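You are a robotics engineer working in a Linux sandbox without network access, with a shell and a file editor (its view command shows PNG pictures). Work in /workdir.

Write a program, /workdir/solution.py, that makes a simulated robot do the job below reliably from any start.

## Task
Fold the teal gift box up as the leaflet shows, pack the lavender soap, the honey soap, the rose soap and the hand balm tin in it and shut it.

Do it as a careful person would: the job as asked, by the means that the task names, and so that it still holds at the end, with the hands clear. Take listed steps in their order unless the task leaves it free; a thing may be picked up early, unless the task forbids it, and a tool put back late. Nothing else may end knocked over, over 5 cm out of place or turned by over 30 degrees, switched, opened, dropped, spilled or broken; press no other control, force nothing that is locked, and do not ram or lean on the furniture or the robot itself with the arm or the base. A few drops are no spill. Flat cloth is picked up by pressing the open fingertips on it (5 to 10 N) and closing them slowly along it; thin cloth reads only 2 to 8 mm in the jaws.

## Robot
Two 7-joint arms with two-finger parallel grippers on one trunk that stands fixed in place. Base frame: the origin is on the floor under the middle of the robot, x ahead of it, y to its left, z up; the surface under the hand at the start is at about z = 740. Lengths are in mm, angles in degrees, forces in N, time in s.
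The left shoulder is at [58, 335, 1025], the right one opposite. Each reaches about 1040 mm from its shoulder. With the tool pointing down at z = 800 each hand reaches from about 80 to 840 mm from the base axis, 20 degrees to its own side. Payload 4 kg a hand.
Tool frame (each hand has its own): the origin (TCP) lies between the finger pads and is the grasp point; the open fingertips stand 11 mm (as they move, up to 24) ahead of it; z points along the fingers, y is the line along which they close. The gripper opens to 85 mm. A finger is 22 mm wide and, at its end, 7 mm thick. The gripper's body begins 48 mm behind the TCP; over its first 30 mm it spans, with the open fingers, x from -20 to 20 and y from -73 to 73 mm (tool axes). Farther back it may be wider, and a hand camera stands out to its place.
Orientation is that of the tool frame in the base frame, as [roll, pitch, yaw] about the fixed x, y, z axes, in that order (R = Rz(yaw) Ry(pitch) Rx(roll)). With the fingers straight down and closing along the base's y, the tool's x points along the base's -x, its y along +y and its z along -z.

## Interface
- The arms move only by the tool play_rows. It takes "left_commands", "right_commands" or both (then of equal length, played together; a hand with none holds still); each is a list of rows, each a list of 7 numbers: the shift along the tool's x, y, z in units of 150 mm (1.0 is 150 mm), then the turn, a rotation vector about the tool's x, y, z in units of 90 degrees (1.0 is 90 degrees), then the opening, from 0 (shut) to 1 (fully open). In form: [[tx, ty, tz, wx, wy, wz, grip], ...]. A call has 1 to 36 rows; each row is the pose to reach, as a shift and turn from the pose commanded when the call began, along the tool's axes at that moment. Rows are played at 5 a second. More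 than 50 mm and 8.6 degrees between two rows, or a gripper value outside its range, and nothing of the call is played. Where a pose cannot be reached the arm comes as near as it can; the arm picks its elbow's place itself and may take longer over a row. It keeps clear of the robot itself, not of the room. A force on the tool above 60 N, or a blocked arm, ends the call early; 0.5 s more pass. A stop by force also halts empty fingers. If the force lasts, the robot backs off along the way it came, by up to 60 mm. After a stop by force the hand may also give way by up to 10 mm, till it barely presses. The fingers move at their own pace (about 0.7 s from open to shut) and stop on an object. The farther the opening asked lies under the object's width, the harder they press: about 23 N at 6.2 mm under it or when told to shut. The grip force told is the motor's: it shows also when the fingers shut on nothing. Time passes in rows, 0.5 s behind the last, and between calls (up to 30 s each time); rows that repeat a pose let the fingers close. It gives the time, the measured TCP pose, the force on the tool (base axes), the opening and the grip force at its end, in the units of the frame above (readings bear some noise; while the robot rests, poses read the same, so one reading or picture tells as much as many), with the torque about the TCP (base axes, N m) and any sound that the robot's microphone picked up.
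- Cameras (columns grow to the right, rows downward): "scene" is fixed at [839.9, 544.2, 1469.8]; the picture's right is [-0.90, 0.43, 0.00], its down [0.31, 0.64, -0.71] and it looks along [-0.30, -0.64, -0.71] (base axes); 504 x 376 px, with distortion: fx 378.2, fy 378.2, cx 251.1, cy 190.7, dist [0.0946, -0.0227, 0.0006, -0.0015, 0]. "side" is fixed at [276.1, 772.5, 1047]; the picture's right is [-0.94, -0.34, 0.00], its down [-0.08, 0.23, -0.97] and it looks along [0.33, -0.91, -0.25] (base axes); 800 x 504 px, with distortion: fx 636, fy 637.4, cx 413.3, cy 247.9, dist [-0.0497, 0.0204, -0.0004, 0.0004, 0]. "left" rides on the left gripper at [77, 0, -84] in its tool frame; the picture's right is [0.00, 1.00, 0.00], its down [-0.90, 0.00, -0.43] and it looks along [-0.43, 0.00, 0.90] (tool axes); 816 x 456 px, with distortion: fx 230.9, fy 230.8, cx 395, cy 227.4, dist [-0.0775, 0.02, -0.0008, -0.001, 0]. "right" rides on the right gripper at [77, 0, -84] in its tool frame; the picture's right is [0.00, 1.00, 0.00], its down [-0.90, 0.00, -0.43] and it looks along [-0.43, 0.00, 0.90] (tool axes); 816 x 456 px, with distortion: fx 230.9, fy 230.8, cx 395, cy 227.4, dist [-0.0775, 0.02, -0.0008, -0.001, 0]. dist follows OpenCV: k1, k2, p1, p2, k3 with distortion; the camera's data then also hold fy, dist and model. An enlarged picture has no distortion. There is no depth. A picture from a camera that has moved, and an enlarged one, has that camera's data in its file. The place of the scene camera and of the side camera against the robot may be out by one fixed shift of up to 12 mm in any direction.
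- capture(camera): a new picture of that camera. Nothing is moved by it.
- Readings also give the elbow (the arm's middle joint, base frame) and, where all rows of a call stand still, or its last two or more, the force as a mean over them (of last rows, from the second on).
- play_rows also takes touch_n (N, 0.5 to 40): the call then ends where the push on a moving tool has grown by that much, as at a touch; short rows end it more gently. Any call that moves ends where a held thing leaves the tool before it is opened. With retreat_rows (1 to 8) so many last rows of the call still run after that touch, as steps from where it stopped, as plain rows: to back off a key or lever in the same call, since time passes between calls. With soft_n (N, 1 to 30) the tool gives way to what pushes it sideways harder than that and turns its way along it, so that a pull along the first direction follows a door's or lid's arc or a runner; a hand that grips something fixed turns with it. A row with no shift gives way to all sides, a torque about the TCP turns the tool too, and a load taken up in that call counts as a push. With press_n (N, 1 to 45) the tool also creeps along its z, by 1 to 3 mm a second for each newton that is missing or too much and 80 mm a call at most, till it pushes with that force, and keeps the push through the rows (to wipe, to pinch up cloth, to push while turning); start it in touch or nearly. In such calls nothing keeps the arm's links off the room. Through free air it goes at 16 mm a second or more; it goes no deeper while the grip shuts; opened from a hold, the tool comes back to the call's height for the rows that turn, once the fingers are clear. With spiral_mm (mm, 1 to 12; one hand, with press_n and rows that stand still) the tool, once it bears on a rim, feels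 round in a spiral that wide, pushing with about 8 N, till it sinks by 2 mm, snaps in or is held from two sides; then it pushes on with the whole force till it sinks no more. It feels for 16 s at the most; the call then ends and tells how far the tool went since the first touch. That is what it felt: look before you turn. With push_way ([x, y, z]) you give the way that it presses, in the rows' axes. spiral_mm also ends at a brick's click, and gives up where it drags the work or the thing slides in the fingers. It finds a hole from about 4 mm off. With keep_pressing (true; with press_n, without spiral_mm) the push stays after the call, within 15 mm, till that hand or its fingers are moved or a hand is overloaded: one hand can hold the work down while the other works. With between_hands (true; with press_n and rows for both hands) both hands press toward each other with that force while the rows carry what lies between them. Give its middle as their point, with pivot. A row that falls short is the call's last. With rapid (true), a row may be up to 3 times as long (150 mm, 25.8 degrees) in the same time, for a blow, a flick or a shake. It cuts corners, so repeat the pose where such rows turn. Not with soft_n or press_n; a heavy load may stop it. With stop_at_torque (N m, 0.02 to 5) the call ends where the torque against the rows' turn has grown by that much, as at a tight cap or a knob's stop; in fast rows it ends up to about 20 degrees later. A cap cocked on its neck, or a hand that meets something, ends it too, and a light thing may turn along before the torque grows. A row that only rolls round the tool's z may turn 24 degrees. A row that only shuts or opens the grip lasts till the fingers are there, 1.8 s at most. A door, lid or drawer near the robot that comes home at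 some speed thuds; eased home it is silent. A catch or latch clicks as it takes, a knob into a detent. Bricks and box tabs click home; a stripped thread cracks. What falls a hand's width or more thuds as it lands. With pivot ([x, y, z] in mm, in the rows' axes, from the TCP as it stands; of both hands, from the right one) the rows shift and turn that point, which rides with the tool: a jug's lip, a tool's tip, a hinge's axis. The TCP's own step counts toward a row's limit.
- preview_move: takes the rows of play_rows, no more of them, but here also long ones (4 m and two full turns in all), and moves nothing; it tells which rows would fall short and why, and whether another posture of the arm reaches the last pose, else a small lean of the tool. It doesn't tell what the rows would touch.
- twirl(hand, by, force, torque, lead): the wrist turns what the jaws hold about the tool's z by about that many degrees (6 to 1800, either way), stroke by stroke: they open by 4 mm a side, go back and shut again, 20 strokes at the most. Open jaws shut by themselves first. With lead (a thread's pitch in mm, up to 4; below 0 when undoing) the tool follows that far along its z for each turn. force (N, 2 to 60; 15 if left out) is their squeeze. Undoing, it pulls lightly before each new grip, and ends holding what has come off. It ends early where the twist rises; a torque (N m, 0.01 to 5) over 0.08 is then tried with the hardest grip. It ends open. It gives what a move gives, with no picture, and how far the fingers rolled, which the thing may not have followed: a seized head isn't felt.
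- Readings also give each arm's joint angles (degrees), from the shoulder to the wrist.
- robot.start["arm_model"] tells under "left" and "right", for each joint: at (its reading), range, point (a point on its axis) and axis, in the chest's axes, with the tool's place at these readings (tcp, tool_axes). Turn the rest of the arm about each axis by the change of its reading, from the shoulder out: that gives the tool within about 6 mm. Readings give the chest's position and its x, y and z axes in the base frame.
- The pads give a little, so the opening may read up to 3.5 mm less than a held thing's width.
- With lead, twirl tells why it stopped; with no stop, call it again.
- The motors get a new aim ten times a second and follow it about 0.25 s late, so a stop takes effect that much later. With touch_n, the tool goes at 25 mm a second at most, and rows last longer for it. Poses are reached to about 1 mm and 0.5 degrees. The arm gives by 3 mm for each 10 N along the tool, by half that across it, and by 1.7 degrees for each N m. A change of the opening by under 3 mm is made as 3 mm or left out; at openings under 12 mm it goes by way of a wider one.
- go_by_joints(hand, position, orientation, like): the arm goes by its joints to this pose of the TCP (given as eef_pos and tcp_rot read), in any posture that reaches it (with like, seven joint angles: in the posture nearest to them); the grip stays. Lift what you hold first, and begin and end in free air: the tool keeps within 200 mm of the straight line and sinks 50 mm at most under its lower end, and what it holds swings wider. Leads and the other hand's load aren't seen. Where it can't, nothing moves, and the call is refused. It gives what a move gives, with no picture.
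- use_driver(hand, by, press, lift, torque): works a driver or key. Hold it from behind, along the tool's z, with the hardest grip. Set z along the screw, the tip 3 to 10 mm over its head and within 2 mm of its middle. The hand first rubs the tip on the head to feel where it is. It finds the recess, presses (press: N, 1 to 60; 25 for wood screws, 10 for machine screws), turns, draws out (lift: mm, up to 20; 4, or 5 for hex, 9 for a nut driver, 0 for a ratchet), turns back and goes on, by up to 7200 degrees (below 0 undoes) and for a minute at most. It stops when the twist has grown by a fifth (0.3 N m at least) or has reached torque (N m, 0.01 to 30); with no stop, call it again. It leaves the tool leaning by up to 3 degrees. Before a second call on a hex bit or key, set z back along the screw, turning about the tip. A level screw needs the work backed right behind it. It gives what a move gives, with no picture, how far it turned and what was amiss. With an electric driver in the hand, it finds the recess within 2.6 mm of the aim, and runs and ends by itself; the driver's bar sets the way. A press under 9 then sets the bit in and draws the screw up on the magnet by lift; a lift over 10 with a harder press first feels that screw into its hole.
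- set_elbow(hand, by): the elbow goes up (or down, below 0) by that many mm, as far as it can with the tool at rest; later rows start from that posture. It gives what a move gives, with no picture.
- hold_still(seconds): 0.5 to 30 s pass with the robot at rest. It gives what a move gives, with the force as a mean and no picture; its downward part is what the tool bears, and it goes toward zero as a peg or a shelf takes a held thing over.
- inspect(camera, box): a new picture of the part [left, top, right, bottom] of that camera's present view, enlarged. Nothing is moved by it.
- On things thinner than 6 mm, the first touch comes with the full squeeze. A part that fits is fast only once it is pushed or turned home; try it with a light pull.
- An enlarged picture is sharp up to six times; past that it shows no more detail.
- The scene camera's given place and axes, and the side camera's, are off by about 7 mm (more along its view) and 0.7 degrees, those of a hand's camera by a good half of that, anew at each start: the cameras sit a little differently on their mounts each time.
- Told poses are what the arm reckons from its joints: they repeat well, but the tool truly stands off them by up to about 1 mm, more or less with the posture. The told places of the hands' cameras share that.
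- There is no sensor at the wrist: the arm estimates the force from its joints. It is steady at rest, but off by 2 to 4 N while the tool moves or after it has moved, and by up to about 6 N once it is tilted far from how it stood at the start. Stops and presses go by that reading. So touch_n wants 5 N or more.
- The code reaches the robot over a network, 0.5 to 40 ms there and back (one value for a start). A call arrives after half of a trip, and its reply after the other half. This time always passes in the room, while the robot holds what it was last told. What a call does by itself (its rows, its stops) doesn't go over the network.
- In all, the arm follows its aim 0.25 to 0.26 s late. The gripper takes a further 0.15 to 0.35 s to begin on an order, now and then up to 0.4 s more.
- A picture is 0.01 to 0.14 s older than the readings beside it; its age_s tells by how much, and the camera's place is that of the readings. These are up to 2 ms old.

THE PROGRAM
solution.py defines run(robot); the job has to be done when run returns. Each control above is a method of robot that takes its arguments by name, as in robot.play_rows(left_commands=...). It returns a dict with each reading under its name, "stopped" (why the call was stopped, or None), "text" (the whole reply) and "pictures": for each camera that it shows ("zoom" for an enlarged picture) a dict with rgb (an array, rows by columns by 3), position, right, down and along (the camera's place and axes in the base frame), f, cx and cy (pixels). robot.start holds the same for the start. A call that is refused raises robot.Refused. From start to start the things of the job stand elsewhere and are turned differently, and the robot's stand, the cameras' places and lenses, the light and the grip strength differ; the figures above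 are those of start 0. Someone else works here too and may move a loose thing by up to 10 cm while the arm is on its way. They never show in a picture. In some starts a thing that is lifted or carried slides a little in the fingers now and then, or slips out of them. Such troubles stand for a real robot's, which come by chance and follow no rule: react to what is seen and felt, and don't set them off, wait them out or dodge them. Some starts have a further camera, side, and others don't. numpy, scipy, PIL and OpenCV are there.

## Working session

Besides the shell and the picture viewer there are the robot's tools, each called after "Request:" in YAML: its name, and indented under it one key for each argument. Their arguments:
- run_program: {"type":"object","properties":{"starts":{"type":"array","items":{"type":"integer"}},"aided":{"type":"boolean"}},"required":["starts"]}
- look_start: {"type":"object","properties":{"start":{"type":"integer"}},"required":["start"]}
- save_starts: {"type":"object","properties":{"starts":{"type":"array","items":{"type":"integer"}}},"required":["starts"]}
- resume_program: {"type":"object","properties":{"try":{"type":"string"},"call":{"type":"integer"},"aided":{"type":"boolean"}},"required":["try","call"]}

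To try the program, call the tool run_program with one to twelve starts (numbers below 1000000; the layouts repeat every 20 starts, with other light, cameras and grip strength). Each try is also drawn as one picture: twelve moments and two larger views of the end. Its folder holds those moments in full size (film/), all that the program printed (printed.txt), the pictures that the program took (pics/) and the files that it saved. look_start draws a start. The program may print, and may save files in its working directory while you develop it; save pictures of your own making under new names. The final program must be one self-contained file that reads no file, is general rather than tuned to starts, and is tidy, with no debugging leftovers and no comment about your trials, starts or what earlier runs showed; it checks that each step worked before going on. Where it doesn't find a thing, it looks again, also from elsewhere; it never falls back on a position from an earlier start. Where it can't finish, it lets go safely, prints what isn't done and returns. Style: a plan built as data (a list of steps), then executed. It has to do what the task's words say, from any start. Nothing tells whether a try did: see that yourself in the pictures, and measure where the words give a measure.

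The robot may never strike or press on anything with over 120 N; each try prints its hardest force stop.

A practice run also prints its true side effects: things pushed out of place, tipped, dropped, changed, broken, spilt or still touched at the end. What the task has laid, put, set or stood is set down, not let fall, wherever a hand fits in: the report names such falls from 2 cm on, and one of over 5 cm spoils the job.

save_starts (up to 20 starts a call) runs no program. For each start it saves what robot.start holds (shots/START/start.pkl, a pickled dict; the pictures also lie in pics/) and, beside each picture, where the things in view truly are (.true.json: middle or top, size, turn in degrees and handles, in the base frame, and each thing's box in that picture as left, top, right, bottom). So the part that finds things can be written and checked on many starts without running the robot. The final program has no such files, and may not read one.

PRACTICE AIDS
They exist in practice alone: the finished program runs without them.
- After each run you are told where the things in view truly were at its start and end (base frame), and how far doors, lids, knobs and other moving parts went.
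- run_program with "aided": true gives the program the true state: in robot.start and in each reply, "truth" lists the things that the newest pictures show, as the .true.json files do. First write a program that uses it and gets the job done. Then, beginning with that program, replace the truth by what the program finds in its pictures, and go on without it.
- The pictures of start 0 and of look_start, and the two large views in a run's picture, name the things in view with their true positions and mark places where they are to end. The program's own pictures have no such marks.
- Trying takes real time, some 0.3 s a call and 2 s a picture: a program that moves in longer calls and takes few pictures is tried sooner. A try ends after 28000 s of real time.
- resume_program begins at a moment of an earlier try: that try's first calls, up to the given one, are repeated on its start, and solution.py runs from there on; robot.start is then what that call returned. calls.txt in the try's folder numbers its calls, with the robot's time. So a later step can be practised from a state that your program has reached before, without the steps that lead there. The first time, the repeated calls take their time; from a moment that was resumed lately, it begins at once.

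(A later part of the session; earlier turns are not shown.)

Request:
run_program:
  starts: [606,712,806,832]

```text
start 606: the program ran to its end; ended at 768 s after 407 calls; force stops 0; side effects: none; picture: runs/079_start606/film.png
truly, at the start (base frame, mm): teal gift box middle [429.0, -28.0, 741.0], turned -11.0 degrees; lavender soap middle [302.0, 227.0, 750.0], turned -72.0 degrees; teal gift box inside top [429.0, -26.0, 743.0], turned -11.0 degrees; honey soap middle [543.0, 274.0, 750.0], turned 23.0 degrees; rose soap middle [351.0, -457.0, 750.0], turned -2.0 degrees; hand balm tin middle [280.0, -267.0, 749.0], turned 70.0 degrees; teal gift box right front ear middle [535.0, -142.0, 741.0], turned to -0.0 degrees (shut 90.0, open 0.0); teal gift box inner wall middle [402.0, -170.0, 741.0], turned to -0.0 degrees (shut 90.0, open 0.0); teal gift box wall top middle [407.0, -144.0, 741.0], turned to -0.0 degrees (shut 90.0, open 0.0); teal gift box front wall middle [412.0, -117.0, 741.0], turned to -0.0 degrees (shut 90.0, open 0.0); teal gift box lid middle [462.0, 146.0, 741.0], turned to -0.0 degrees (shut 90.0, open 0.0); teal gift box right side middle [553.0, -51.0, 741.0], turned to 0.0 degrees (shut 90.0, open 0.0); teal gift box lid flap middle [477.0, 225.0, 741.0], turned to 0.0 degrees (shut 90.0, open 0.0); teal gift box left lid wing middle [349.0, 170.0, 741.0], turned to 0.0 degrees (shut 90.0, open 0.0); teal gift box back wall middle [446.0, 62.0, 741.0], turned to -0.0 degrees (shut 90.0, open 0.0); teal gift box left back ear middle [322.0, 84.0, 741.0], turned to 0.0 degrees (shut 90.0, open 0.0)
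truly, at the end (base frame, mm): teal gift box middle [446.0, -32.0, 741.0], turned -1.0 degrees; lavender soap middle [404.0, -3.0, 753.0], turned 178.0 degrees; teal gift box inside top [446.0, -31.0, 743.0], turned -1.0 degrees; honey soap middle [491.0, -3.0, 753.0], turned -1.0 degrees; rose soap middle [403.0, -55.0, 753.0], turned -1.0 degrees; hand balm tin middle [493.0, -58.0, 752.0], turned 68.0 degrees; teal gift box lid middle [447.0, -25.0, 788.0], turned to 93.9 degrees (shut 90.0, open 0.0); teal gift box back wall middle [447.0, 35.0, 766.0], turned to 87.4 degrees (shut 90.0, open 0.0); teal gift box left back ear middle [373.0, 32.0, 766.0], turned to 89.4 degrees (shut 90.0, open 0.0); teal gift box right back ear middle [522.0, 30.0, 766.0], turned to 89.4 degrees (shut 90.0, open 0.0); teal gift box wall top middle [446.0, -96.0, 790.0], turned to 89.2 degrees (shut 90.0, open 0.0); teal gift box front wall middle [446.0, -99.0, 766.0], turned to 89.4 degrees (shut 90.0, open 0.0); teal gift box left lid wing middle [349.0, -26.0, 770.0], turned to 89.1 degrees (shut 90.0, open 0.0); teal gift box inner wall middle [446.0, -92.0, 766.0], turned to 89.9 degrees (shut 90.0, open 0.0); teal gift box right lid wing middle [544.0, -29.0, 770.0], turned to 88.8 degrees (shut 90.0, open 0.0); teal gift box lid flap middle [446.0, -88.0, 767.0], turned to 85.7 degrees (shut 90.0, open 0.0)
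truly, parts that move: teal gift box right front ear turns from 90 (shut) to 0 (open) degrees: -0 at the start, -26.9 to 138.7 on the way, 89.6 at the end; teal gift box inner wall turns from 90 (shut) to 0 (open) degrees: -0 at the start, -0.1 to 109.4 on the way, 89.9 at the end; teal gift box wall top turns from 90 (shut) to 0 (open) degrees: -0 at the start, -0 to 98 on the way, 89.2 at the end; teal gift box front wall turns from 90 (shut) to 0 (open) degrees: -0 at the start, -0 to 92.6 on the way, 89.4 at the end; teal gift box lid turns from 90 (shut) to 0 (open) degrees: -0 at the start, -0.5 to 93.9 on the way, 93.9 at the end; teal gift box right side turns from 90 (shut) to 0 (open) degrees: 0 at the start, 0 to 145.9 on the way, 89.2 at the end; teal gift box lid flap turns from 90 (shut) to 0 (open) degrees: 0 at the start, 0 to 104 on the way, 85.7 at the end; teal gift box left lid wing turns from 90 (shut) to 0 (open) degrees: 0 at the start, 0 to 153.9 on the way, 89.1 at the end
Done: the box is folded, packed and shut.

start 712: the program ran to its end; ended at 745 s after 399 calls; force stops 0; side effects: none; picture: runs/079_start712/film.png
truly, at the start (base frame, mm): teal gift box middle [561.0, 47.0, 741.0], turned -37.0 degrees; lavender soap middle [407.0, 320.0, 750.0], turned 152.0 degrees; teal gift box inside top [562.0, 48.0, 743.0], turned -37.0 degrees; honey soap middle [521.0, 372.0, 750.0], turned 141.0 degrees; rose soap middle [448.0, -347.0, 750.0], turned 158.0 degrees; hand balm tin middle [571.0, -295.0, 749.0], turned -21.0 degrees; teal gift box inner wall middle [475.0, -70.0, 741.0], turned to -0.0 degrees (shut 90.0, open 0.0); teal gift box right front ear middle [607.0, -102.0, 741.0], turned to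 -0.0 degrees (shut 90.0, open 0.0); teal gift box left back ear middle [514.0, 194.0, 741.0], turned to 0.0 degrees (shut 90.0, open 0.0); teal gift box wall top middle [491.0, -48.0, 741.0], turned to -0.0 degrees (shut 90.0, open 0.0); teal gift box left lid wing middle [576.0, 259.0, 741.0], turned to 0.0 degrees (shut 90.0, open 0.0); teal gift box front wall middle [507.0, -26.0, 741.0], turned to -0.0 degrees (shut 90.0, open 0.0); teal gift box left side middle [460.0, 122.0, 741.0], turned to 0.0 degrees (shut 90.0, open 0.0); teal gift box right side middle [662.0, -28.0, 741.0], turned to 0.0 degrees (shut 90.0, open 0.0); teal gift box back wall middle [615.0, 120.0, 741.0], turned to -0.0 degrees (shut 90.0, open 0.0); teal gift box lid middle [666.0, 188.0, 741.0], turned to -0.0 degrees (shut 90.0, open 0.0)
truly, at the end (base frame, mm): teal gift box middle [517.0, -28.0, 741.0], turned -1.0 degrees; lavender soap middle [474.0, 3.0, 753.0], turned 178.0 degrees; teal gift box inside top [517.0, -26.0, 743.0], turned -1.0 degrees; honey soap middle [563.0, 1.0, 753.0], turned 178.0 degrees; rose soap middle [473.0, -50.0, 753.0], turned 178.0 degrees; hand balm tin middle [561.0, -53.0, 752.0], turned -27.0 degrees; teal gift box lid middle [518.0, -21.0, 789.0], turned to 93.2 degrees (shut 90.0, open 0.0); teal gift box back wall middle [519.0, 40.0, 766.0], turned to 87.4 degrees (shut 90.0, open 0.0); teal gift box wall top middle [516.0, -91.0, 790.0], turned to 88.3 degrees (shut 90.0, open 0.0); teal gift box right back ear middle [594.0, 34.0, 766.0], turned to 89.4 degrees (shut 90.0, open 0.0); teal gift box left back ear middle [444.0, 37.0, 766.0], turned to 89.4 degrees (shut 90.0, open 0.0); teal gift box front wall middle [516.0, -95.0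, 766.0], turned to 89.4 degrees (shut 90.0, open 0.0); teal gift box lid flap middle [516.0, -83.0, 769.0], turned to 86.5 degrees (shut 90.0, open 0.0); teal gift box inner wall middle [516.0, -88.0, 766.0], turned to 90.9 degrees (shut 90.0, open 0.0); teal gift box right lid wing middle [615.0, -26.0, 771.0], turned to 89.0 degrees (shut 90.0, open 0.0); teal gift box left lid wing middle [420.0, -21.0, 771.0], turned to 89.2 degrees (shut 90.0, open 0.0)
truly, parts that move: teal gift box inner wall turns from 90 (shut) to 0 (open) degrees: -0 at the start, -0.8 to 109.7 on the way, 90.9 at the end; teal gift box right front ear turns from 90 (shut) to 0 (open) degrees: -0 at the start, -24.3 to 138.7 on the way, 89.6 at the end; teal gift box left back ear turns from 90 (shut) to 0 (open) degrees: 0 at the start, -37.1 to 144.9 on the way, 89.4 at the end; teal gift box wall top turns from 90 (shut) to 0 (open) degrees: -0 at the start, -0 to 97.7 on the way, 88.3 at the end; teal gift box left lid wing turns from 90 (shut) to 0 (open) degrees: 0 at the start, 0 to 154.2 on the way, 89.2 at the end; teal gift box front wall turns from 90 (shut) to 0 (open) degrees: -0 at the start, -0 to 92.9 on the way, 89.4 at the end; teal gift box left side turns from 90 (shut) to 0 (open) degrees: 0 at the start, 0 to 148.4 on the way, 89.2 at the end; teal gift box right side turns from 90 (shut) to 0 (open) degrees: 0 at the start, 0 to 145 on the way, 89.9 at the end
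Done: the box is folded, packed and shut.

start 806: the program ran to its end; ended at 770 s after 407 calls; force stops 0; side effects: none; picture: runs/079_start806/film.png
truly, at the start (base frame, mm): teal gift box middle [429.0, -27.0, 741.0], turned -11.0 degrees; lavender soap middle [302.0, 227.0, 750.0], turned -72.0 degrees; teal gift box inside top [429.0, -26.0, 743.0], turned -11.0 degrees; honey soap middle [542.0, 274.0, 750.0], turned 23.0 degrees; rose soap middle [351.0, -457.0, 750.0], turned -2.0 degrees; hand balm tin middle [280.0, -267.0, 749.0], turned 70.0 degrees; teal gift box right lid wing middle [575.0, 127.0, 741.0], turned to 0.0 degrees (shut 90.0, open 0.0); teal gift box right back ear middle [569.0, 38.0, 741.0], turned to 0.0 degrees (shut 90.0, open 0.0); teal gift box lid middle [462.0, 146.0, 741.0], turned to -0.0 degrees (shut 90.0, open 0.0); teal gift box back wall middle [446.0, 62.0, 741.0], turned to -0.0 degrees (shut 90.0, open 0.0); teal gift box right front ear middle [535.0, -141.0, 741.0], turned to -0.0 degrees (shut 90.0, open 0.0); teal gift box lid flap middle [476.0, 225.0, 741.0], turned to 0.0 degrees (shut 90.0, open 0.0); teal gift box right side middle [553.0, -51.0, 741.0], turned to 0.0 degrees (shut 90.0, open 0.0); teal gift box inner wall middle [402.0, -170.0, 741.0], turned to -0.0 degrees (shut 90.0, open 0.0); teal gift box wall top middle [407.0, -144.0, 741.0], turned to -0.0 degrees (shut 90.0, open 0.0); teal gift box left lid wing middle [349.0, 170.0, 741.0], turned to 0.0 degrees (shut 90.0, open 0.0)
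truly, at the end (base frame, mm): teal gift box middle [448.0, -30.0, 741.0], turned -1.0 degrees; lavender soap middle [405.0, -1.0, 753.0], turned 179.0 degrees; teal gift box inside top [448.0, -28.0, 743.0], turned -1.0 degrees; honey soap middle [493.0, -2.0, 753.0], turned -1.0 degrees; rose soap middle [403.0, -53.0, 753.0], turned -2.0 degrees; hand balm tin middle [492.0, -53.0, 752.0], turned 68.0 degrees; teal gift box lid middle [448.0, -23.0, 789.0], turned to 93.3 degrees (shut 90.0, open 0.0); teal gift box back wall middle [449.0, 38.0, 766.0], turned to 87.4 degrees (shut 90.0, open 0.0); teal gift box right back ear middle [523.0, 32.0, 766.0], turned to 89.4 degrees (shut 90.0, open 0.0); teal gift box wall top middle [447.0, -93.0, 790.0], turned to 89.9 degrees (shut 90.0, open 0.0); teal gift box left back ear middle [374.0, 35.0, 766.0], turned to 89.4 degrees (shut 90.0, open 0.0); teal gift box front wall middle [447.0, -97.0, 766.0], turned to 89.4 degrees (shut 90.0, open 0.0); teal gift box right lid wing middle [545.0, -27.0, 771.0], turned to 89.3 degrees (shut 90.0, open 0.0); teal gift box inner wall middle [447.0, -90.0, 766.0], turned to 89.2 degrees (shut 90.0, open 0.0); teal gift box lid flap middle [447.0, -85.0, 768.0], turned to 86.3 degrees (shut 90.0, open 0.0); teal gift box left lid wing middle [351.0, -24.0, 771.0], turned to 90.1 degrees (shut 90.0, open 0.0)
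truly, parts that move: teal gift box right lid wing turns from 90 (shut) to 0 (open) degrees: 0 at the start, 0 to 154.6 on the way, 89.3 at the end; teal gift box right back ear turns from 90 (shut) to 0 (open) degrees: 0 at the start, -27.2 to 145.8 on the way, 89.4 at the end; teal gift box lid turns from 90 (shut) to 0 (open) degrees: -0 at the start, -0.5 to 93.3 on the way, 93.3 at the end; teal gift box back wall turns from 90 (shut) to 0 (open) degrees: -0 at the start, -0.1 to 90.5 on the way, 87.4 at the end; teal gift box right front ear turns from 90 (shut) to 0 (open) degrees: -0 at the start, -27.3 to 137.8 on the way, 89.6 at the end; teal gift box lid flap turns from 90 (shut) to 0 (open) degrees: 0 at the start, 0 to 103.6 on the way, 86.3 at the end; teal gift box right side turns from 90 (shut) to 0 (open) degrees: 0 at the start, 0 to 146 on the way, 89.2 at the end; teal gift box inner wall turns from 90 (shut) to 0 (open) degrees: -0 at the start, -0.2 to 109.4 on the way, 89.2 at the end
Done: the box is folded, packed and shut.

start 832: the program ran to its end; ended at 746 s after 408 calls; force stops 0; side effects: none; picture: runs/079_start832/film.png
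truly, at the start (base frame, mm): teal gift box middle [561.0, 47.0, 741.0], turned -37.0 degrees; lavender soap middle [407.0, 320.0, 750.0], turned 152.0 degrees; teal gift box inside top [562.0, 48.0, 743.0], turned -37.0 degrees; honey soap middle [521.0, 372.0, 750.0], turned 141.0 degrees; rose soap middle [448.0, -347.0, 750.0], turned 158.0 degrees; hand balm tin middle [571.0, -295.0, 749.0], turned -21.0 degrees; teal gift box left lid wing middle [576.0, 259.0, 741.0], turned to 0.0 degrees (shut 90.0, open 0.0); teal gift box left back ear middle [514.0, 194.0, 741.0], turned to 0.0 degrees (shut 90.0, open 0.0); teal gift box left side middle [460.0, 122.0, 741.0], turned to 0.0 degrees (shut 90.0, open 0.0); teal gift box lid middle [666.0, 188.0, 741.0], turned to -0.0 degrees (shut 90.0, open 0.0); teal gift box back wall middle [615.0, 120.0, 741.0], turned to -0.0 degrees (shut 90.0, open 0.0); teal gift box lid flap middle [714.0, 253.0, 741.0], turned to 0.0 degrees (shut 90.0, open 0.0); teal gift box inner wall middle [475.0, -70.0, 741.0], turned to -0.0 degrees (shut 90.0, open 0.0); teal gift box right front ear middle [607.0, -102.0, 741.0], turned to -0.0 degrees (shut 90.0, open 0.0); teal gift box wall top middle [491.0, -48.0, 741.0], turned to -0.0 degrees (shut 90.0, open 0.0); teal gift box front wall middle [507.0, -26.0, 741.0], turned to -0.0 degrees (shut 90.0, open 0.0)
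truly, at the end (base frame, mm): teal gift box middle [513.0, -29.0, 741.0], turned -2.0 degrees; lavender soap middle [470.0, 0.0, 753.0], turned 178.0 degrees; teal gift box inside top [513.0, -28.0, 743.0], turned -2.0 degrees; honey soap middle [557.0, -3.0, 753.0], turned 178.0 degrees; rose soap middle [469.0, -52.0, 753.0], turned 178.0 degrees; hand balm tin middle [558.0, -55.0, 752.0], turned -23.0 degrees; teal gift box back wall middle [515.0, 38.0, 766.0], turned to 87.5 degrees (shut 90.0, open 0.0); teal gift box lid middle [513.0, -22.0, 788.0], turned to 94.1 degrees (shut 90.0, open 0.0); teal gift box wall top middle [511.0, -93.0, 790.0], turned to 89.7 degrees (shut 90.0, open 0.0); teal gift box right back ear middle [589.0, 32.0, 765.0], turned to 89.4 degrees (shut 90.0, open 0.0); teal gift box left back ear middle [441.0, 36.0, 766.0], turned to 89.4 degrees (shut 90.0, open 0.0); teal gift box front wall middle [511.0, -96.0, 766.0], turned to 89.4 degrees (shut 90.0, open 0.0); teal gift box inner wall middle [511.0, -89.0, 766.0], turned to 89.5 degrees (shut 90.0, open 0.0); teal gift box lid flap middle [511.0, -85.0, 766.0], turned to 85.5 degrees (shut 90.0, open 0.0); teal gift box right lid wing middle [611.0, -28.0, 770.0], turned to 88.6 degrees (shut 90.0, open 0.0); teal gift box left lid wing middle [416.0, -22.0, 770.0], turned to 88.4 degrees (shut 90.0, open 0.0)
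truly, parts that move: teal gift box left lid wing turns from 90 (shut) to 0 (open) degrees: 0 at the start, 0 to 153 on the way, 88.4 at the end; teal gift box left back ear turns from 90 (shut) to 0 (open) degrees: 0 at the start, -38.9 to 147.7 on the way, 89.4 at the end; teal gift box left side turns from 90 (shut) to 0 (open) degrees: 0 at the start, 0 to 149.4 on the way, 89.5 at the end; teal gift box lid turns from 90 (shut) to 0 (open) degrees: -0 at the start, -0.4 to 94.1 on the way, 94.1 at the end; teal gift box back wall turns from 90 (shut) to 0 (open) degrees: -0 at the start, -0.1 to 90.5 on the way, 87.5 at the end; teal gift box lid flap turns from 90 (shut) to 0 (open) degrees: 0 at the start, 0 to 105.4 on the way, 85.5 at the end; teal gift box inner wall turns from 90 (shut) to 0 (open) degrees: -0 at the start, -0 to 109.2 on the way, 89.5 at the end; teal gift box right front ear turns from 90 (shut) to 0 (open) degrees: -0 at the start, -24.6 to 138.4 on the way, 89.6 at the end
Could not make room for the box: the lavender soap is not in the fingers.
Done: the box is folded, packed and shut.
```

Request:
run_program:
  starts: [841,862,884,911,933,955,976,997,1018,1030,1043,1067]

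```text
start 841: the program ran to its end; ended at 718 s after 374 calls; force stops 0; side effects: none; picture: runs/080_start841/film.png
truly, at the start (base frame, mm): teal gift box middle [619.0, -95.0, 741.0], turned 6.0 degrees; lavender soap middle [464.0, 315.0, 750.0], turned -11.0 degrees; teal gift box inside top [619.0, -94.0, 743.0], turned 6.0 degrees; honey soap middle [742.0, 319.0, 750.0], turned -150.0 degrees; rose soap middle [586.0, -377.0, 750.0], turned -81.0 degrees; hand balm tin middle [787.0, -363.0, 749.0], turned 134.0 degrees; teal gift box lid flap middle [594.0, 161.0, 741.0], turned to 0.0 degrees (shut 90.0, open 0.0); teal gift box left lid wing middle [487.0, 72.0, 741.0], turned to 0.0 degrees (shut 90.0, open 0.0); teal gift box lid middle [602.0, 80.0, 741.0], turned to -0.0 degrees (shut 90.0, open 0.0); teal gift box left front ear middle [503.0, -200.0, 741.0], turned to -0.0 degrees (shut 90.0, open 0.0); teal gift box left back ear middle [486.0, -18.0, 741.0], turned to 0.0 degrees (shut 90.0, open 0.0); teal gift box back wall middle [610.0, -5.0, 741.0], turned to -0.0 degrees (shut 90.0, open 0.0); teal gift box right lid wing middle [716.0, 94.0, 741.0], turned to 0.0 degrees (shut 90.0, open 0.0); teal gift box inner wall middle [633.0, -240.0, 741.0], turned to -0.0 degrees (shut 90.0, open 0.0); teal gift box left side middle [494.0, -108.0, 741.0], turned to 0.0 degrees (shut 90.0, open 0.0); teal gift box wall top middle [631.0, -213.0, 741.0], turned to -0.0 degrees (shut 90.0, open 0.0)
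truly, at the end (base frame, mm): teal gift box middle [519.0, -35.0, 741.0], turned 0.0 degrees; lavender soap middle [475.0, -6.0, 753.0], turned 0.0 degrees; teal gift box inside top [519.0, -33.0, 743.0], turned 0.0 degrees; honey soap middle [562.0, -6.0, 753.0], turned 180.0 degrees; rose soap middle [475.0, -59.0, 753.0], turned 1.0 degrees; hand balm tin middle [562.0, -60.0, 752.0], turned -105.0 degrees; teal gift box lid middle [519.0, -28.0, 789.0], turned to 93.2 degrees (shut 90.0, open 0.0); teal gift box back wall middle [518.0, 33.0, 766.0], turned to 87.4 degrees (shut 90.0, open 0.0); teal gift box wall top middle [519.0, -98.0, 790.0], turned to 89.6 degrees (shut 90.0, open 0.0); teal gift box right back ear middle [593.0, 29.0, 766.0], turned to 89.4 degrees (shut 90.0, open 0.0); teal gift box left back ear middle [443.0, 28.0, 766.0], turned to 89.4 degrees (shut 90.0, open 0.0); teal gift box front wall middle [519.0, -102.0, 766.0], turned to 89.4 degrees (shut 90.0, open 0.0); teal gift box lid flap middle [519.0, -90.0, 769.0], turned to 86.4 degrees (shut 90.0, open 0.0); teal gift box inner wall middle [519.0, -95.0, 766.0], turned to 89.6 degrees (shut 90.0, open 0.0); teal gift box right lid wing middle [616.0, -30.0, 771.0], turned to 89.2 degrees (shut 90.0, open 0.0); teal gift box left lid wing middle [421.0, -31.0, 771.0], turned to 88.7 degrees (shut 90.0, open 0.0)
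truly, parts that move: teal gift box lid flap turns from 90 (shut) to 0 (open) degrees: 0 at the start, 0 to 105.1 on the way, 86.4 at the end; teal gift box left lid wing turns from 90 (shut) to 0 (open) degrees: 0 at the start, 0 to 152.7 on the way, 88.7 at the end; teal gift box lid turns from 90 (shut) to 0 (open) degrees: -0 at the start, -0.5 to 93.2 on the way, 93.2 at the end; teal gift box left front ear turns from 90 (shut) to 0 (open) degrees: -0 at the start, -34 to 140.8 on the way, 89.6 at the end; teal gift box left back ear turns from 90 (shut) to 0 (open) degrees: 0 at the start, -34 to 145.7 on the way, 89.4 at the end; teal gift box back wall turns from 90 (shut) to 0 (open) degrees: -0 at the start, -0.1 to 90.5 on the way, 87.4 at the end; teal gift box right lid wing turns from 90 (shut) to 0 (open) degrees: 0 at the start, 0 to 154 on the way, 89.2 at the end; teal gift box inner wall turns from 90 (shut) to 0 (open) degrees: -0 at the start, -0 to 109 on the way, 89.6 at the end
Done: the box is folded, packed and shut.

start 862: the program ran to its end; ended at 661 s after 352 calls; force stops 0; side effects: none; picture: runs/080_start862/film.png
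truly, at the start (base frame, mm): teal gift box middle [500.0, -7.0, 741.0], turned -51.0 degrees; lavender soap middle [454.0, 336.0, 750.0], turned 87.0 degrees; teal gift box inside top [501.0, -6.0, 743.0], turned -51.0 degrees; honey soap middle [561.0, 257.0, 750.0], turned -161.0 degrees; rose soap middle [458.0, -249.0, 750.0], turned 154.0 degrees; hand balm tin middle [661.0, -359.0, 749.0], turned 13.0 degrees; teal gift box right front ear middle [507.0, -162.0, 741.0], turned to -0.0 degrees (shut 90.0, open 0.0); teal gift box left back ear middle [491.0, 148.0, 741.0], turned to 0.0 degrees (shut 90.0, open 0.0); teal gift box left lid wing middle [566.0, 195.0, 741.0], turned to 0.0 degrees (shut 90.0, open 0.0); teal gift box right side middle [579.0, -104.0, 741.0], turned to 0.0 degrees (shut 90.0, open 0.0); teal gift box left side middle [420.0, 91.0, 741.0], turned to 0.0 degrees (shut 90.0, open 0.0); teal gift box inner wall middle [387.0, -98.0, 741.0], turned to -0.0 degrees (shut 90.0, open 0.0); teal gift box wall top middle [408.0, -81.0, 741.0], turned to -0.0 degrees (shut 90.0, open 0.0); teal gift box front wall middle [429.0, -64.0, 741.0], turned to -0.0 degrees (shut 90.0, open 0.0); teal gift box lid middle [637.0, 105.0, 741.0], turned to -0.0 degrees (shut 90.0, open 0.0); teal gift box back wall middle [570.0, 51.0, 741.0], turned to -0.0 degrees (shut 90.0, open 0.0)
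truly, at the end (base frame, mm): teal gift box middle [521.0, -31.0, 741.0], turned -1.0 degrees; lavender soap middle [531.0, 396.0, 750.0], turned 6.0 degrees; teal gift box inside top [521.0, -30.0, 743.0], turned -1.0 degrees; honey soap middle [602.0, 416.0, 750.0], turned -172.0 degrees; rose soap middle [470.0, -290.0, 750.0], turned -179.0 degrees; hand balm tin middle [661.0, -359.0, 749.0], turned 13.0 degrees; teal gift box lid flap middle [524.0, 158.0, 879.0], turned to 49.9 degrees (shut 90.0, open 0.0); teal gift box wall top middle [519.0, -95.0, 790.0], turned to 89.6 degrees (shut 90.0, open 0.0); teal gift box front wall middle [519.0, -98.0, 766.0], turned to 89.4 degrees (shut 90.0, open 0.0); teal gift box inner wall middle [520.0, -91.0, 766.0], turned to 89.6 degrees (shut 90.0, open 0.0); teal gift box right front ear middle [592.0, -96.0, 766.0], turned to 89.6 degrees (shut 90.0, open 0.0); teal gift box left front ear middle [447.0, -93.0, 766.0], turned to 89.6 degrees (shut 90.0, open 0.0); teal gift box lid middle [523.0, 115.0, 817.0], turned to 0.6 degrees (shut 90.0, open 0.0); teal gift box left lid wing middle [426.0, 106.0, 832.0], turned to 89.8 degrees (shut 90.0, open 0.0); teal gift box right lid wing middle [620.0, 103.0, 832.0], turned to 89.8 degrees (shut 90.0, open 0.0); teal gift box right side middle [623.0, -33.0, 766.0], turned to 89.1 degrees (shut 90.0, open 0.0)
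truly, parts that move: teal gift box right front ear turns from 90 (shut) to 0 (open) degrees: -0 at the start, -23.5 to 140.1 on the way, 89.6 at the end; teal gift box left back ear turns from 90 (shut) to 0 (open) degrees: 0 at the start, -38.1 to 144.4 on the way, 85.5 at the end; teal gift box left lid wing turns from 90 (shut) to 0 (open) degrees: 0 at the start, -0.2 to 153.3 on the way, 89.8 at the end; teal gift box right side turns from 90 (shut) to 0 (open) degrees: 0 at the start, 0 to 144.7 on the way, 89.1 at the end; teal gift box left side turns from 90 (shut) to 0 (open) degrees: 0 at the start, 0 to 149.2 on the way, 89.1 at the end; teal gift box inner wall turns from 90 (shut) to 0 (open) degrees: -0 at the start, -0 to 109.3 on the way, 89.6 at the end; teal gift box wall top turns from 90 (shut) to 0 (open) degrees: -0 at the start, -0 to 98.4 on the way, 89.6 at the end; teal gift box front wall turns from 90 (shut) to 0 (open) degrees: -0 at the start, -0 to 92.9 on the way, 89.4 at the end
Could not pack the lavender soap: a move was cut short: stopped in row 5 (left hand): the held thing left the tool; the commanded pose is now the measured one.
Could not pack the lavender soap: a move was cut short: stopped in row 3 (left hand): the held thing left the tool; the commanded pose is now the measured one.
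Could not pack the lavender soap: a move was cut short: stopped in row 3 (left hand): the held thing left the tool; the commanded pose is now the measured one.
Could not pack the lavender soap: a move was cut short: stopped in row 3 (left hand): the held thing left the tool; the commanded pose is now the measured one.
Not done: pack the lavender soap; pack the honey soap; pack the rose soap; pack the hand balm tin; shut the lid.

start 884: the program ran to its end; ended at 744 s after 393 calls; force stops 0; side effects: none; picture: runs/080_start884/film.png
truly, at the start (base frame, mm): teal gift box middle [538.0, 34.0, 741.0], turned -23.0 degrees; lavender soap middle [438.0, 329.0, 750.0], turned -137.0 degrees; teal gift box inside top [539.0, 35.0, 743.0], turned -23.0 degrees; honey soap middle [677.0, 379.0, 750.0], turned -11.0 degrees; rose soap middle [469.0, -201.0, 750.0], turned 95.0 degrees; hand balm tin middle [611.0, -381.0, 749.0], turned -115.0 degrees; teal gift box inner wall middle [482.0, -100.0, 741.0], turned to -0.0 degrees (shut 90.0, open 0.0); teal gift box left lid wing middle [502.0, 243.0, 741.0], turned to 0.0 degrees (shut 90.0, open 0.0); teal gift box wall top middle [493.0, -75.0, 741.0], turned to -0.0 degrees (shut 90.0, open 0.0); teal gift box left back ear middle [458.0, 166.0, 741.0], turned to 0.0 degrees (shut 90.0, open 0.0); teal gift box front wall middle [503.0, -50.0, 741.0], turned to -0.0 degrees (shut 90.0, open 0.0); teal gift box right front ear middle [618.0, -100.0, 741.0], turned to -0.0 degrees (shut 90.0, open 0.0); teal gift box lid middle [607.0, 196.0, 741.0], turned to -0.0 degrees (shut 90.0, open 0.0); teal gift box back wall middle [574.0, 117.0, 741.0], turned to -0.0 degrees (shut 90.0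, open 0.0); teal gift box lid flap middle [639.0, 271.0, 741.0], turned to 0.0 degrees (shut 90.0, open 0.0); teal gift box left side middle [423.0, 83.0, 741.0], turned to 0.0 degrees (shut 90.0, open 0.0)
truly, at the end (base frame, mm): teal gift box middle [480.0, -31.0, 741.0], turned -1.0 degrees; lavender soap middle [438.0, 0.0, 753.0], turned 179.0 degrees; teal gift box inside top [480.0, -30.0, 743.0], turned -1.0 degrees; honey soap middle [526.0, -4.0, 753.0], turned -1.0 degrees; rose soap middle [436.0, -55.0, 753.0], turned 178.0 degrees; hand balm tin middle [525.0, -56.0, 752.0], turned -117.0 degrees; teal gift box lid middle [480.0, -24.0, 789.0], turned to 93.1 degrees (shut 90.0, open 0.0); teal gift box back wall middle [482.0, 36.0, 766.0], turned to 87.4 degrees (shut 90.0, open 0.0); teal gift box wall top middle [479.0, -95.0, 790.0], turned to 90.1 degrees (shut 90.0, open 0.0); teal gift box right back ear middle [557.0, 30.0, 766.0], turned to 89.4 degrees (shut 90.0, open 0.0); teal gift box left back ear middle [407.0, 34.0, 766.0], turned to 89.4 degrees (shut 90.0, open 0.0); teal gift box front wall middle [479.0, -98.0, 766.0], turned to 89.4 degrees (shut 90.0, open 0.0); teal gift box lid flap middle [479.0, -87.0, 769.0], turned to 86.5 degrees (shut 90.0, open 0.0); teal gift box inner wall middle [479.0, -91.0, 766.0], turned to 89.0 degrees (shut 90.0, open 0.0); teal gift box right lid wing middle [578.0, -29.0, 771.0], turned to 89.0 degrees (shut 90.0, open 0.0); teal gift box left lid wing middle [383.0, -25.0, 771.0], turned to 89.7 degrees (shut 90.0, open 0.0)
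truly, parts that move: teal gift box inner wall turns from 90 (shut) to 0 (open) degrees: -0 at the start, -0 to 109.4 on the way, 89 at the end; teal gift box left lid wing turns from 90 (shut) to 0 (open) degrees: 0 at the start, 0 to 154.5 on the way, 89.7 at the end; teal gift box wall top turns from 90 (shut) to 0 (open) degrees: -0 at the start, -0 to 98.4 on the way, 90.1 at the end; teal gift box left back ear turns from 90 (shut) to 0 (open) degrees: 0 at the start, -34.2 to 145.5 on the way, 89.4 at the end; teal gift box front wall turns from 90 (shut) to 0 (open) degrees: -0 at the start, -0 to 92.7 on the way, 89.4 at the end; teal gift box right front ear turns from 90 (shut) to 0 (open) degrees: -0 at the start, -23 to 138 on the way, 89.6 at the end; teal gift box lid turns from 90 (shut) to 0 (open) degrees: -0 at the start, -0.5 to 93.1 on the way, 93.1 at the end; teal gift box back wall turns from 90 (shut) to 0 (open) degrees: -0 at the start, -0.1 to 90.5 on the way, 87.4 at the end
Could not make room for the box: a move was cut short: stopped in row 6 (left hand): the held thing left the tool; the commanded pose is now the measured one.
Done: the box is folded, packed and shut.

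start 911: the program ran to its end; ended at 731 s after 381 calls; force stops 0; side effects: none; picture: runs/080_start911/film.png
truly, at the start (base frame, mm): teal gift box middle [475.0, -37.0, 741.0], turned -8.0 degrees; lavender soap middle [614.0, 246.0, 750.0], turned 155.0 degrees; teal gift box inside top [475.0, -36.0, 743.0], turned -8.0 degrees; honey soap middle [389.0, 302.0, 750.0], turned -169.0 degrees; rose soap middle [671.0, -442.0, 750.0], turned -81.0 degrees; hand balm tin middle [582.0, -352.0, 749.0], turned -134.0 degrees; teal gift box inner wall middle [455.0, -181.0, 741.0], turned to -0.0 degrees (shut 90.0, open 0.0); teal gift box wall top middle [458.0, -154.0, 741.0], turned to -0.0 degrees (shut 90.0, open 0.0); teal gift box front wall middle [462.0, -127.0, 741.0], turned to -0.0 degrees (shut 90.0, open 0.0); teal gift box right front ear middle [586.0, -147.0, 741.0], turned to -0.0 degrees (shut 90.0, open 0.0); teal gift box back wall middle [488.0, 52.0, 741.0], turned to -0.0 degrees (shut 90.0, open 0.0); teal gift box lid middle [500.0, 137.0, 741.0], turned to -0.0 degrees (shut 90.0, open 0.0); teal gift box left front ear middle [338.0, -111.0, 741.0], turned to -0.0 degrees (shut 90.0, open 0.0); teal gift box left lid wing middle [387.0, 156.0, 741.0], turned to 0.0 degrees (shut 90.0, open 0.0); teal gift box right side middle [599.0, -55.0, 741.0], turned to 0.0 degrees (shut 90.0, open 0.0); teal gift box left back ear middle [364.0, 70.0, 741.0], turned to 0.0 degrees (shut 90.0, open 0.0)
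truly, at the end (base frame, mm): teal gift box middle [423.0, -32.0, 741.0], turned 0.0 degrees; lavender soap middle [381.0, -2.0, 753.0], turned 179.0 degrees; teal gift box inside top [423.0, -30.0, 743.0], turned 0.0 degrees; honey soap middle [470.0, -5.0, 753.0], turned 179.0 degrees; rose soap middle [379.0, -54.0, 753.0], turned -1.0 degrees; hand balm tin middle [468.0, -56.0, 752.0], turned -135.0 degrees; teal gift box lid middle [423.0, -25.0, 789.0], turned to 93.3 degrees (shut 90.0, open 0.0); teal gift box back wall middle [424.0, 36.0, 766.0], turned to 87.4 degrees (shut 90.0, open 0.0); teal gift box wall top middle [423.0, -95.0, 790.0], turned to 89.5 degrees (shut 90.0, open 0.0); teal gift box right back ear middle [499.0, 31.0, 766.0], turned to 89.4 degrees (shut 90.0, open 0.0); teal gift box left back ear middle [349.0, 32.0, 765.0], turned to 89.4 degrees (shut 90.0, open 0.0); teal gift box front wall middle [423.0, -99.0, 766.0], turned to 89.4 degrees (shut 90.0, open 0.0); teal gift box inner wall middle [423.0, -92.0, 766.0], turned to 89.6 degrees (shut 90.0, open 0.0); teal gift box lid flap middle [423.0, -87.0, 768.0], turned to 86.3 degrees (shut 90.0, open 0.0); teal gift box right lid wing middle [521.0, -28.0, 771.0], turned to 88.8 degrees (shut 90.0, open 0.0); teal gift box left lid wing middle [326.0, -27.0, 771.0], turned to 88.8 degrees (shut 90.0, open 0.0)
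truly, parts that move: teal gift box inner wall turns from 90 (shut) to 0 (open) degrees: -0 at the start, -0.5 to 109.2 on the way, 89.6 at the end; teal gift box wall top turns from 90 (shut) to 0 (open) degrees: -0 at the start, -0 to 97.6 on the way, 89.5 at the end; teal gift box front wall turns from 90 (shut) to 0 (open) degrees: -0 at the start, -0 to 92.6 on the way, 89.4 at the end; teal gift box right front ear turns from 90 (shut) to 0 (open) degrees: -0 at the start, -27.4 to 140.2 on the way, 89.6 at the end; teal gift box back wall turns from 90 (shut) to 0 (open) degrees: -0 at the start, -0.1 to 90.5 on the way, 87.4 at the end; teal gift box lid turns from 90 (shut) to 0 (open) degrees: -0 at the start, -0.5 to 93.3 on the way, 93.3 at the end; teal gift box left front ear turns from 90 (shut) to 0 (open) degrees: -0 at the start, -45.2 to 137.7 on the way, 89.6 at the end; teal gift box left lid wing turns from 90 (shut) to 0 (open) degrees: 0 at the start, 0 to 153.7 on the way, 88.8 at the end
Done: the box is folded, packed and shut.

start 933: the program ran to its end; ended at 751 s after 394 calls; force stops 0; side effects: none; picture: runs/080_start933/film.png
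truly, at the start (base frame, mm): teal gift box middle [495.0, 46.0, 741.0], turned 10.0 degrees; lavender soap middle [506.0, 527.0, 750.0], turned -81.0 degrees; teal gift box inside top [495.0, 48.0, 743.0], turned 10.0 degrees; honey soap middle [447.0, 420.0, 750.0], turned -7.0 degrees; rose soap middle [607.0, -203.0, 750.0], turned -88.0 degrees; hand balm tin middle [490.0, -190.0, 749.0], turned -120.0 degrees; teal gift box inner wall middle [521.0, -97.0, 741.0], turned to -0.0 degrees (shut 90.0, open 0.0); teal gift box wall top middle [516.0, -70.0, 741.0], turned to -0.0 degrees (shut 90.0, open 0.0); teal gift box front wall middle [512.0, -43.0, 741.0], turned to -0.0 degrees (shut 90.0, open 0.0); teal gift box left front ear middle [388.0, -68.0, 741.0], turned to -0.0 degrees (shut 90.0, open 0.0); teal gift box lid flap middle [449.0, 299.0, 741.0], turned to 0.0 degrees (shut 90.0, open 0.0); teal gift box right front ear middle [635.0, -23.0, 741.0], turned to -0.0 degrees (shut 90.0, open 0.0); teal gift box lid middle [464.0, 219.0, 741.0], turned to -0.0 degrees (shut 90.0, open 0.0); teal gift box right lid wing middle [576.0, 243.0, 741.0], turned to 0.0 degrees (shut 90.0, open 0.0); teal gift box left side middle [372.0, 23.0, 741.0], turned to 0.0 degrees (shut 90.0, open 0.0); teal gift box right side middle [619.0, 68.0, 741.0], turned to 0.0 degrees (shut 90.0, open 0.0)
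truly, at the end (base frame, mm): teal gift box middle [520.0, -22.0, 741.0], turned 2.0 degrees; lavender soap middle [476.0, 4.0, 753.0], turned -178.0 degrees; teal gift box inside top [520.0, -20.0, 743.0], turned 2.0 degrees; honey soap middle [564.0, 8.0, 753.0], turned 1.0 degrees; rose soap middle [477.0, -48.0, 753.0], turned 2.0 degrees; hand balm tin middle [566.0, -44.0, 752.0], turned -116.0 degrees; teal gift box lid middle [520.0, -15.0, 789.0], turned to 93.2 degrees (shut 90.0, open 0.0); teal gift box back wall middle [518.0, 46.0, 766.0], turned to 87.4 degrees (shut 90.0, open 0.0); teal gift box wall top middle [523.0, -85.0, 790.0], turned to 89.3 degrees (shut 90.0, open 0.0); teal gift box left back ear middle [443.0, 39.0, 766.0], turned to 89.4 degrees (shut 90.0, open 0.0); teal gift box right back ear middle [593.0, 44.0, 766.0], turned to 89.4 degrees (shut 90.0, open 0.0); teal gift box front wall middle [523.0, -89.0, 766.0], turned to 89.4 degrees (shut 90.0, open 0.0); teal gift box lid flap middle [522.0, -77.0, 769.0], turned to 86.4 degrees (shut 90.0, open 0.0); teal gift box inner wall middle [522.0, -82.0, 766.0], turned to 89.8 degrees (shut 90.0, open 0.0); teal gift box left lid wing middle [423.0, -21.0, 771.0], turned to 89.0 degrees (shut 90.0, open 0.0); teal gift box right lid wing middle [618.0, -14.0, 771.0], turned to 88.2 degrees (shut 90.0, open 0.0)
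truly, parts that move: teal gift box inner wall turns from 90 (shut) to 0 (open) degrees: -0 at the start, -0.5 to 109.2 on the way, 89.8 at the end; teal gift box wall top turns from 90 (shut) to 0 (open) degrees: -0 at the start, -0 to 98.4 on the way, 89.3 at the end; teal gift box front wall turns from 90 (shut) to 0 (open) degrees: -0 at the start, -0 to 92.3 on the way, 89.4 at the end; teal gift box left front ear turns from 90 (shut) to 0 (open) degrees: -0 at the start, -39.6 to 141.5 on the way, 89.6 at the end; teal gift box lid flap turns from 90 (shut) to 0 (open) degrees: 0 at the start, 0 to 102 on the way, 86.4 at the end; teal gift box right front ear turns from 90 (shut) to 0 (open) degrees: -0 at the start, -25.8 to 138.9 on the way, 89.6 at the end; teal gift box lid turns from 90 (shut) to 0 (open) degrees: -0 at the start, -0.5 to 93.2 on the way, 93.2 at the end; teal gift box right lid wing turns from 90 (shut) to 0 (open) degrees: 0 at the start, 0 to 151.9 on the way, 88.2 at the end
Could not pack the hand balm tin: the hand balm tin is not in the fingers.
Done: the box is folded, packed and shut.

start 955: the program ran to its end; ended at 760 s after 409 calls; force stops 0; side effects: none; picture: runs/080_start955/film.png
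truly, at the start (base frame, mm): teal gift box middle [610.0, 14.0, 741.0], turned 24.0 degrees; lavender soap middle [501.0, 345.0, 750.0], turned -5.0 degrees; teal gift box inside top [609.0, 15.0, 743.0], turned 24.0 degrees; honey soap middle [631.0, 356.0, 750.0], turned 121.0 degrees; rose soap middle [670.0, -286.0, 750.0], turned 56.0 degrees; hand balm tin middle [540.0, -271.0, 749.0], turned 128.0 degrees; teal gift box lid middle [539.0, 175.0, 741.0], turned to -0.0 degrees (shut 90.0, open 0.0); teal gift box lid flap middle [506.0, 249.0, 741.0], turned to 0.0 degrees (shut 90.0, open 0.0); teal gift box left front ear middle [533.0, -122.0, 741.0], turned to -0.0 degrees (shut 90.0, open 0.0); teal gift box left lid wing middle [432.0, 131.0, 741.0], turned to 0.0 degrees (shut 90.0, open 0.0); teal gift box back wall middle [573.0, 97.0, 741.0], turned to -0.0 degrees (shut 90.0, open 0.0); teal gift box right lid wing middle [642.0, 224.0, 741.0], turned to 0.0 degrees (shut 90.0, open 0.0); teal gift box left back ear middle [459.0, 45.0, 741.0], turned to 0.0 degrees (shut 90.0, open 0.0); teal gift box inner wall middle [669.0, -119.0, 741.0], turned to -0.0 degrees (shut 90.0, open 0.0); teal gift box right back ear middle [688.0, 147.0, 741.0], turned to 0.0 degrees (shut 90.0, open 0.0); teal gift box wall top middle [658.0, -94.0, 741.0], turned to -0.0 degrees (shut 90.0, open 0.0)
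truly, at the end (base frame, mm): teal gift box middle [530.0, -34.0, 741.0], turned 3.0 degrees; lavender soap middle [485.0, -6.0, 753.0], turned 2.0 degrees; teal gift box inside top [530.0, -32.0, 743.0], turned 3.0 degrees; honey soap middle [574.0, -2.0, 753.0], turned 3.0 degrees; rose soap middle [487.0, -61.0, 753.0], turned -177.0 degrees; hand balm tin middle [576.0, -58.0, 752.0], turned 131.0 degrees; teal gift box lid middle [529.0, -27.0, 789.0], turned to 93.3 degrees (shut 90.0, open 0.0); teal gift box back wall middle [526.0, 33.0, 766.0], turned to 87.4 degrees (shut 90.0, open 0.0); teal gift box wall top middle [533.0, -98.0, 790.0], turned to 89.5 degrees (shut 90.0, open 0.0); teal gift box right back ear middle [601.0, 33.0, 766.0], turned to 89.4 degrees (shut 90.0, open 0.0); teal gift box left back ear middle [452.0, 25.0, 766.0], turned to 89.4 degrees (shut 90.0, open 0.0); teal gift box front wall middle [533.0, -101.0, 766.0], turned to 89.4 degrees (shut 90.0, open 0.0); teal gift box inner wall middle [533.0, -94.0, 766.0], turned to 89.6 degrees (shut 90.0, open 0.0); teal gift box lid flap middle [533.0, -89.0, 768.0], turned to 86.3 degrees (shut 90.0, open 0.0); teal gift box right lid wing middle [627.0, -25.0, 771.0], turned to 89.5 degrees (shut 90.0, open 0.0); teal gift box left lid wing middle [432.0, -35.0, 771.0], turned to 89.2 degrees (shut 90.0, open 0.0)
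truly, parts that move: teal gift box lid turns from 90 (shut) to 0 (open) degrees: -0 at the start, -0.4 to 93.3 on the way, 93.3 at the end; teal gift box lid flap turns from 90 (shut) to 0 (open) degrees: 0 at the start, 0 to 103.5 on the way, 86.3 at the end; teal gift box left front ear turns from 90 (shut) to 0 (open) degrees: -0 at the start, -41.4 to 139.5 on the way, 89.6 at the end; teal gift box left lid wing turns from 90 (shut) to 0 (open) degrees: 0 at the start, 0 to 154.2 on the way, 89.2 at the end; teal gift box back wall turns from 90 (shut) to 0 (open) degrees: -0 at the start, -0.1 to 90.5 on the way, 87.4 at the end; teal gift box right lid wing turns from 90 (shut) to 0 (open) degrees: 0 at the start, 0 to 154.9 on the way, 89.5 at the end; teal gift box left back ear turns from 90 (shut) to 0 (open) degrees: 0 at the start, -41.3 to 145 on the way, 89.4 at the end; teal gift box inner wall turns from 90 (shut) to 0 (open) degrees: -0 at the start, -0 to 109.2 on the way, 89.6 at the end
Done: the box is folded, packed and shut.

start 976: the program ran to its end; ended at 755 s after 395 calls; force stops 0; side effects: none; picture: runs/080_start976/film.png
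truly, at the start (base frame, mm): teal gift box middle [549.0, -119.0, 741.0], turned -38.0 degrees; lavender soap middle [465.0, 185.0, 750.0], turned 31.0 degrees; teal gift box inside top [550.0, -117.0, 743.0], turned -38.0 degrees; honey soap middle [757.0, 285.0, 750.0], turned 80.0 degrees; rose soap middle [634.0, -410.0, 750.0], turned 106.0 degrees; hand balm tin middle [774.0, -456.0, 749.0], turned 140.0 degrees; teal gift box right front ear middle [593.0, -268.0, 741.0], turned to -0.0 degrees (shut 90.0, open 0.0); teal gift box inner wall middle [461.0, -234.0, 741.0], turned to -0.0 degrees (shut 90.0, open 0.0); teal gift box wall top middle [477.0, -212.0, 741.0], turned to -0.0 degrees (shut 90.0, open 0.0); teal gift box front wall middle [494.0, -191.0, 741.0], turned to -0.0 degrees (shut 90.0, open 0.0); teal gift box right side middle [649.0, -195.0, 741.0], turned to 0.0 degrees (shut 90.0, open 0.0); teal gift box left back ear middle [505.0, 29.0, 741.0], turned to 0.0 degrees (shut 90.0, open 0.0); teal gift box left lid wing middle [568.0, 93.0, 741.0], turned to 0.0 degrees (shut 90.0, open 0.0); teal gift box left front ear middle [394.0, -115.0, 741.0], turned to -0.0 degrees (shut 90.0, open 0.0); teal gift box left side middle [450.0, -42.0, 741.0], turned to 0.0 degrees (shut 90.0, open 0.0); teal gift box right back ear middle [704.0, -124.0, 741.0], turned to 0.0 degrees (shut 90.0, open 0.0)
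truly, at the end (base frame, mm): teal gift box middle [522.0, -33.0, 741.0], turned -2.0 degrees; lavender soap middle [481.0, -2.0, 753.0], turned -2.0 degrees; teal gift box inside top [522.0, -31.0, 743.0], turned -2.0 degrees; honey soap middle [569.0, -4.0, 753.0], turned -2.0 degrees; rose soap middle [478.0, -55.0, 753.0], turned 178.0 degrees; hand balm tin middle [567.0, -60.0, 752.0], turned 137.0 degrees; teal gift box lid middle [522.0, -26.0, 789.0], turned to 92.7 degrees (shut 90.0, open 0.0); teal gift box back wall middle [525.0, 35.0, 766.0], turned to 87.3 degrees (shut 90.0, open 0.0); teal gift box wall top middle [520.0, -97.0, 790.0], turned to 89.8 degrees (shut 90.0, open 0.0); teal gift box right back ear middle [599.0, 28.0, 766.0], turned to 89.4 degrees (shut 90.0, open 0.0); teal gift box left back ear middle [450.0, 33.0, 766.0], turned to 89.4 degrees (shut 90.0, open 0.0); teal gift box front wall middle [519.0, -100.0, 766.0], turned to 89.4 degrees (shut 90.0, open 0.0); teal gift box lid flap middle [520.0, -88.0, 770.0], turned to 86.9 degrees (shut 90.0, open 0.0); teal gift box inner wall middle [520.0, -93.0, 766.0], turned to 89.4 degrees (shut 90.0, open 0.0); teal gift box right lid wing middle [619.0, -32.0, 772.0], turned to 88.8 degrees (shut 90.0, open 0.0); teal gift box left lid wing middle [425.0, -25.0, 772.0], turned to 88.3 degrees (shut 90.0, open 0.0)
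truly, parts that move: teal gift box right front ear turns from 90 (shut) to 0 (open) degrees: -0 at the start, -23.8 to 140.1 on the way, 89.6 at the end; teal gift box inner wall turns from 90 (shut) to 0 (open) degrees: -0 at the start, -0.3 to 109.6 on the way, 89.4 at the end; teal gift box wall top turns from 90 (shut) to 0 (open) degrees: -0 at the start, -0 to 97.6 on the way, 89.8 at the end; teal gift box front wall turns from 90 (shut) to 0 (open) degrees: -0 at the start, -0 to 93.1 on the way, 89.4 at the end; teal gift box right side turns from 90 (shut) to 0 (open) degrees: 0 at the start, 0 to 144.8 on the way, 89.3 at the end; teal gift box left back ear turns from 90 (shut) to 0 (open) degrees: 0 at the start, -27.9 to 145.4 on the way, 89.4 at the end; teal gift box left lid wing turns from 90 (shut) to 0 (open) degrees: 0 at the start, 0 to 152.6 on the way, 88.3 at the end; teal gift box left front ear turns from 90 (shut) to 0 (open) degrees: -0 at the start, -27.9 to 136.8 on the way, 89.6 at the end
Done: the box is folded, packed and shut.

start 997: the program ran to its end; ended at 762 s after 400 calls; force stops 0; side effects: none; picture: runs/080_start997/film.png
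truly, at the start (base frame, mm): teal gift box middle [546.0, -70.0, 741.0], turned 17.0 degrees; lavender soap middle [590.0, 228.0, 750.0], turned 111.0 degrees; teal gift box inside top [546.0, -68.0, 743.0], turned 17.0 degrees; honey soap middle [492.0, 371.0, 750.0], turned -87.0 degrees; rose soap middle [371.0, -356.0, 750.0], turned 130.0 degrees; hand balm tin middle [546.0, -320.0, 749.0], turned -60.0 degrees; teal gift box lid middle [495.0, 99.0, 741.0], turned to -0.0 degrees (shut 90.0, open 0.0); teal gift box lid flap middle [472.0, 177.0, 741.0], turned to 0.0 degrees (shut 90.0, open 0.0); teal gift box right lid wing middle [605.0, 135.0, 741.0], turned to 0.0 degrees (shut 90.0, open 0.0); teal gift box back wall middle [520.0, 17.0, 741.0], turned to -0.0 degrees (shut 90.0, open 0.0); teal gift box left front ear middle [452.0, -194.0, 741.0], turned to -0.0 degrees (shut 90.0, open 0.0); teal gift box right back ear middle [640.0, 53.0, 741.0], turned to 0.0 degrees (shut 90.0, open 0.0); teal gift box wall top middle [580.0, -183.0, 741.0], turned to -0.0 degrees (shut 90.0, open 0.0); teal gift box inner wall middle [588.0, -209.0, 741.0], turned to -0.0 degrees (shut 90.0, open 0.0); teal gift box front wall middle [572.0, -157.0, 741.0], turned to -0.0 degrees (shut 90.0, open 0.0); teal gift box left lid wing middle [385.0, 69.0, 741.0], turned to 0.0 degrees (shut 90.0, open 0.0)
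truly, at the end (base frame, mm): teal gift box middle [484.0, -36.0, 741.0], turned 1.0 degrees; lavender soap middle [441.0, -8.0, 753.0], turned 1.0 degrees; teal gift box inside top [484.0, -35.0, 743.0], turned 1.0 degrees; honey soap middle [529.0, -7.0, 753.0], turned -179.0 degrees; rose soap middle [440.0, -61.0, 753.0], turned -178.0 degrees; hand balm tin middle [529.0, -60.0, 752.0], turned -59.0 degrees; teal gift box lid middle [484.0, -29.0, 789.0], turned to 93.3 degrees (shut 90.0, open 0.0); teal gift box back wall middle [482.0, 31.0, 766.0], turned to 87.4 degrees (shut 90.0, open 0.0); teal gift box wall top middle [486.0, -100.0, 790.0], turned to 90.4 degrees (shut 90.0, open 0.0); teal gift box left back ear middle [408.0, 25.0, 766.0], turned to 89.4 degrees (shut 90.0, open 0.0); teal gift box right back ear middle [557.0, 29.0, 766.0], turned to 89.4 degrees (shut 90.0, open 0.0); teal gift box front wall middle [486.0, -103.0, 766.0], turned to 89.4 degrees (shut 90.0, open 0.0); teal gift box lid flap middle [485.0, -92.0, 768.0], turned to 86.4 degrees (shut 90.0, open 0.0); teal gift box inner wall middle [485.0, -96.0, 766.0], turned to 88.8 degrees (shut 90.0, open 0.0); teal gift box left lid wing middle [386.0, -34.0, 771.0], turned to 88.4 degrees (shut 90.0, open 0.0); teal gift box right lid wing middle [581.0, -30.0, 771.0], turned to 89.1 degrees (shut 90.0, open 0.0)
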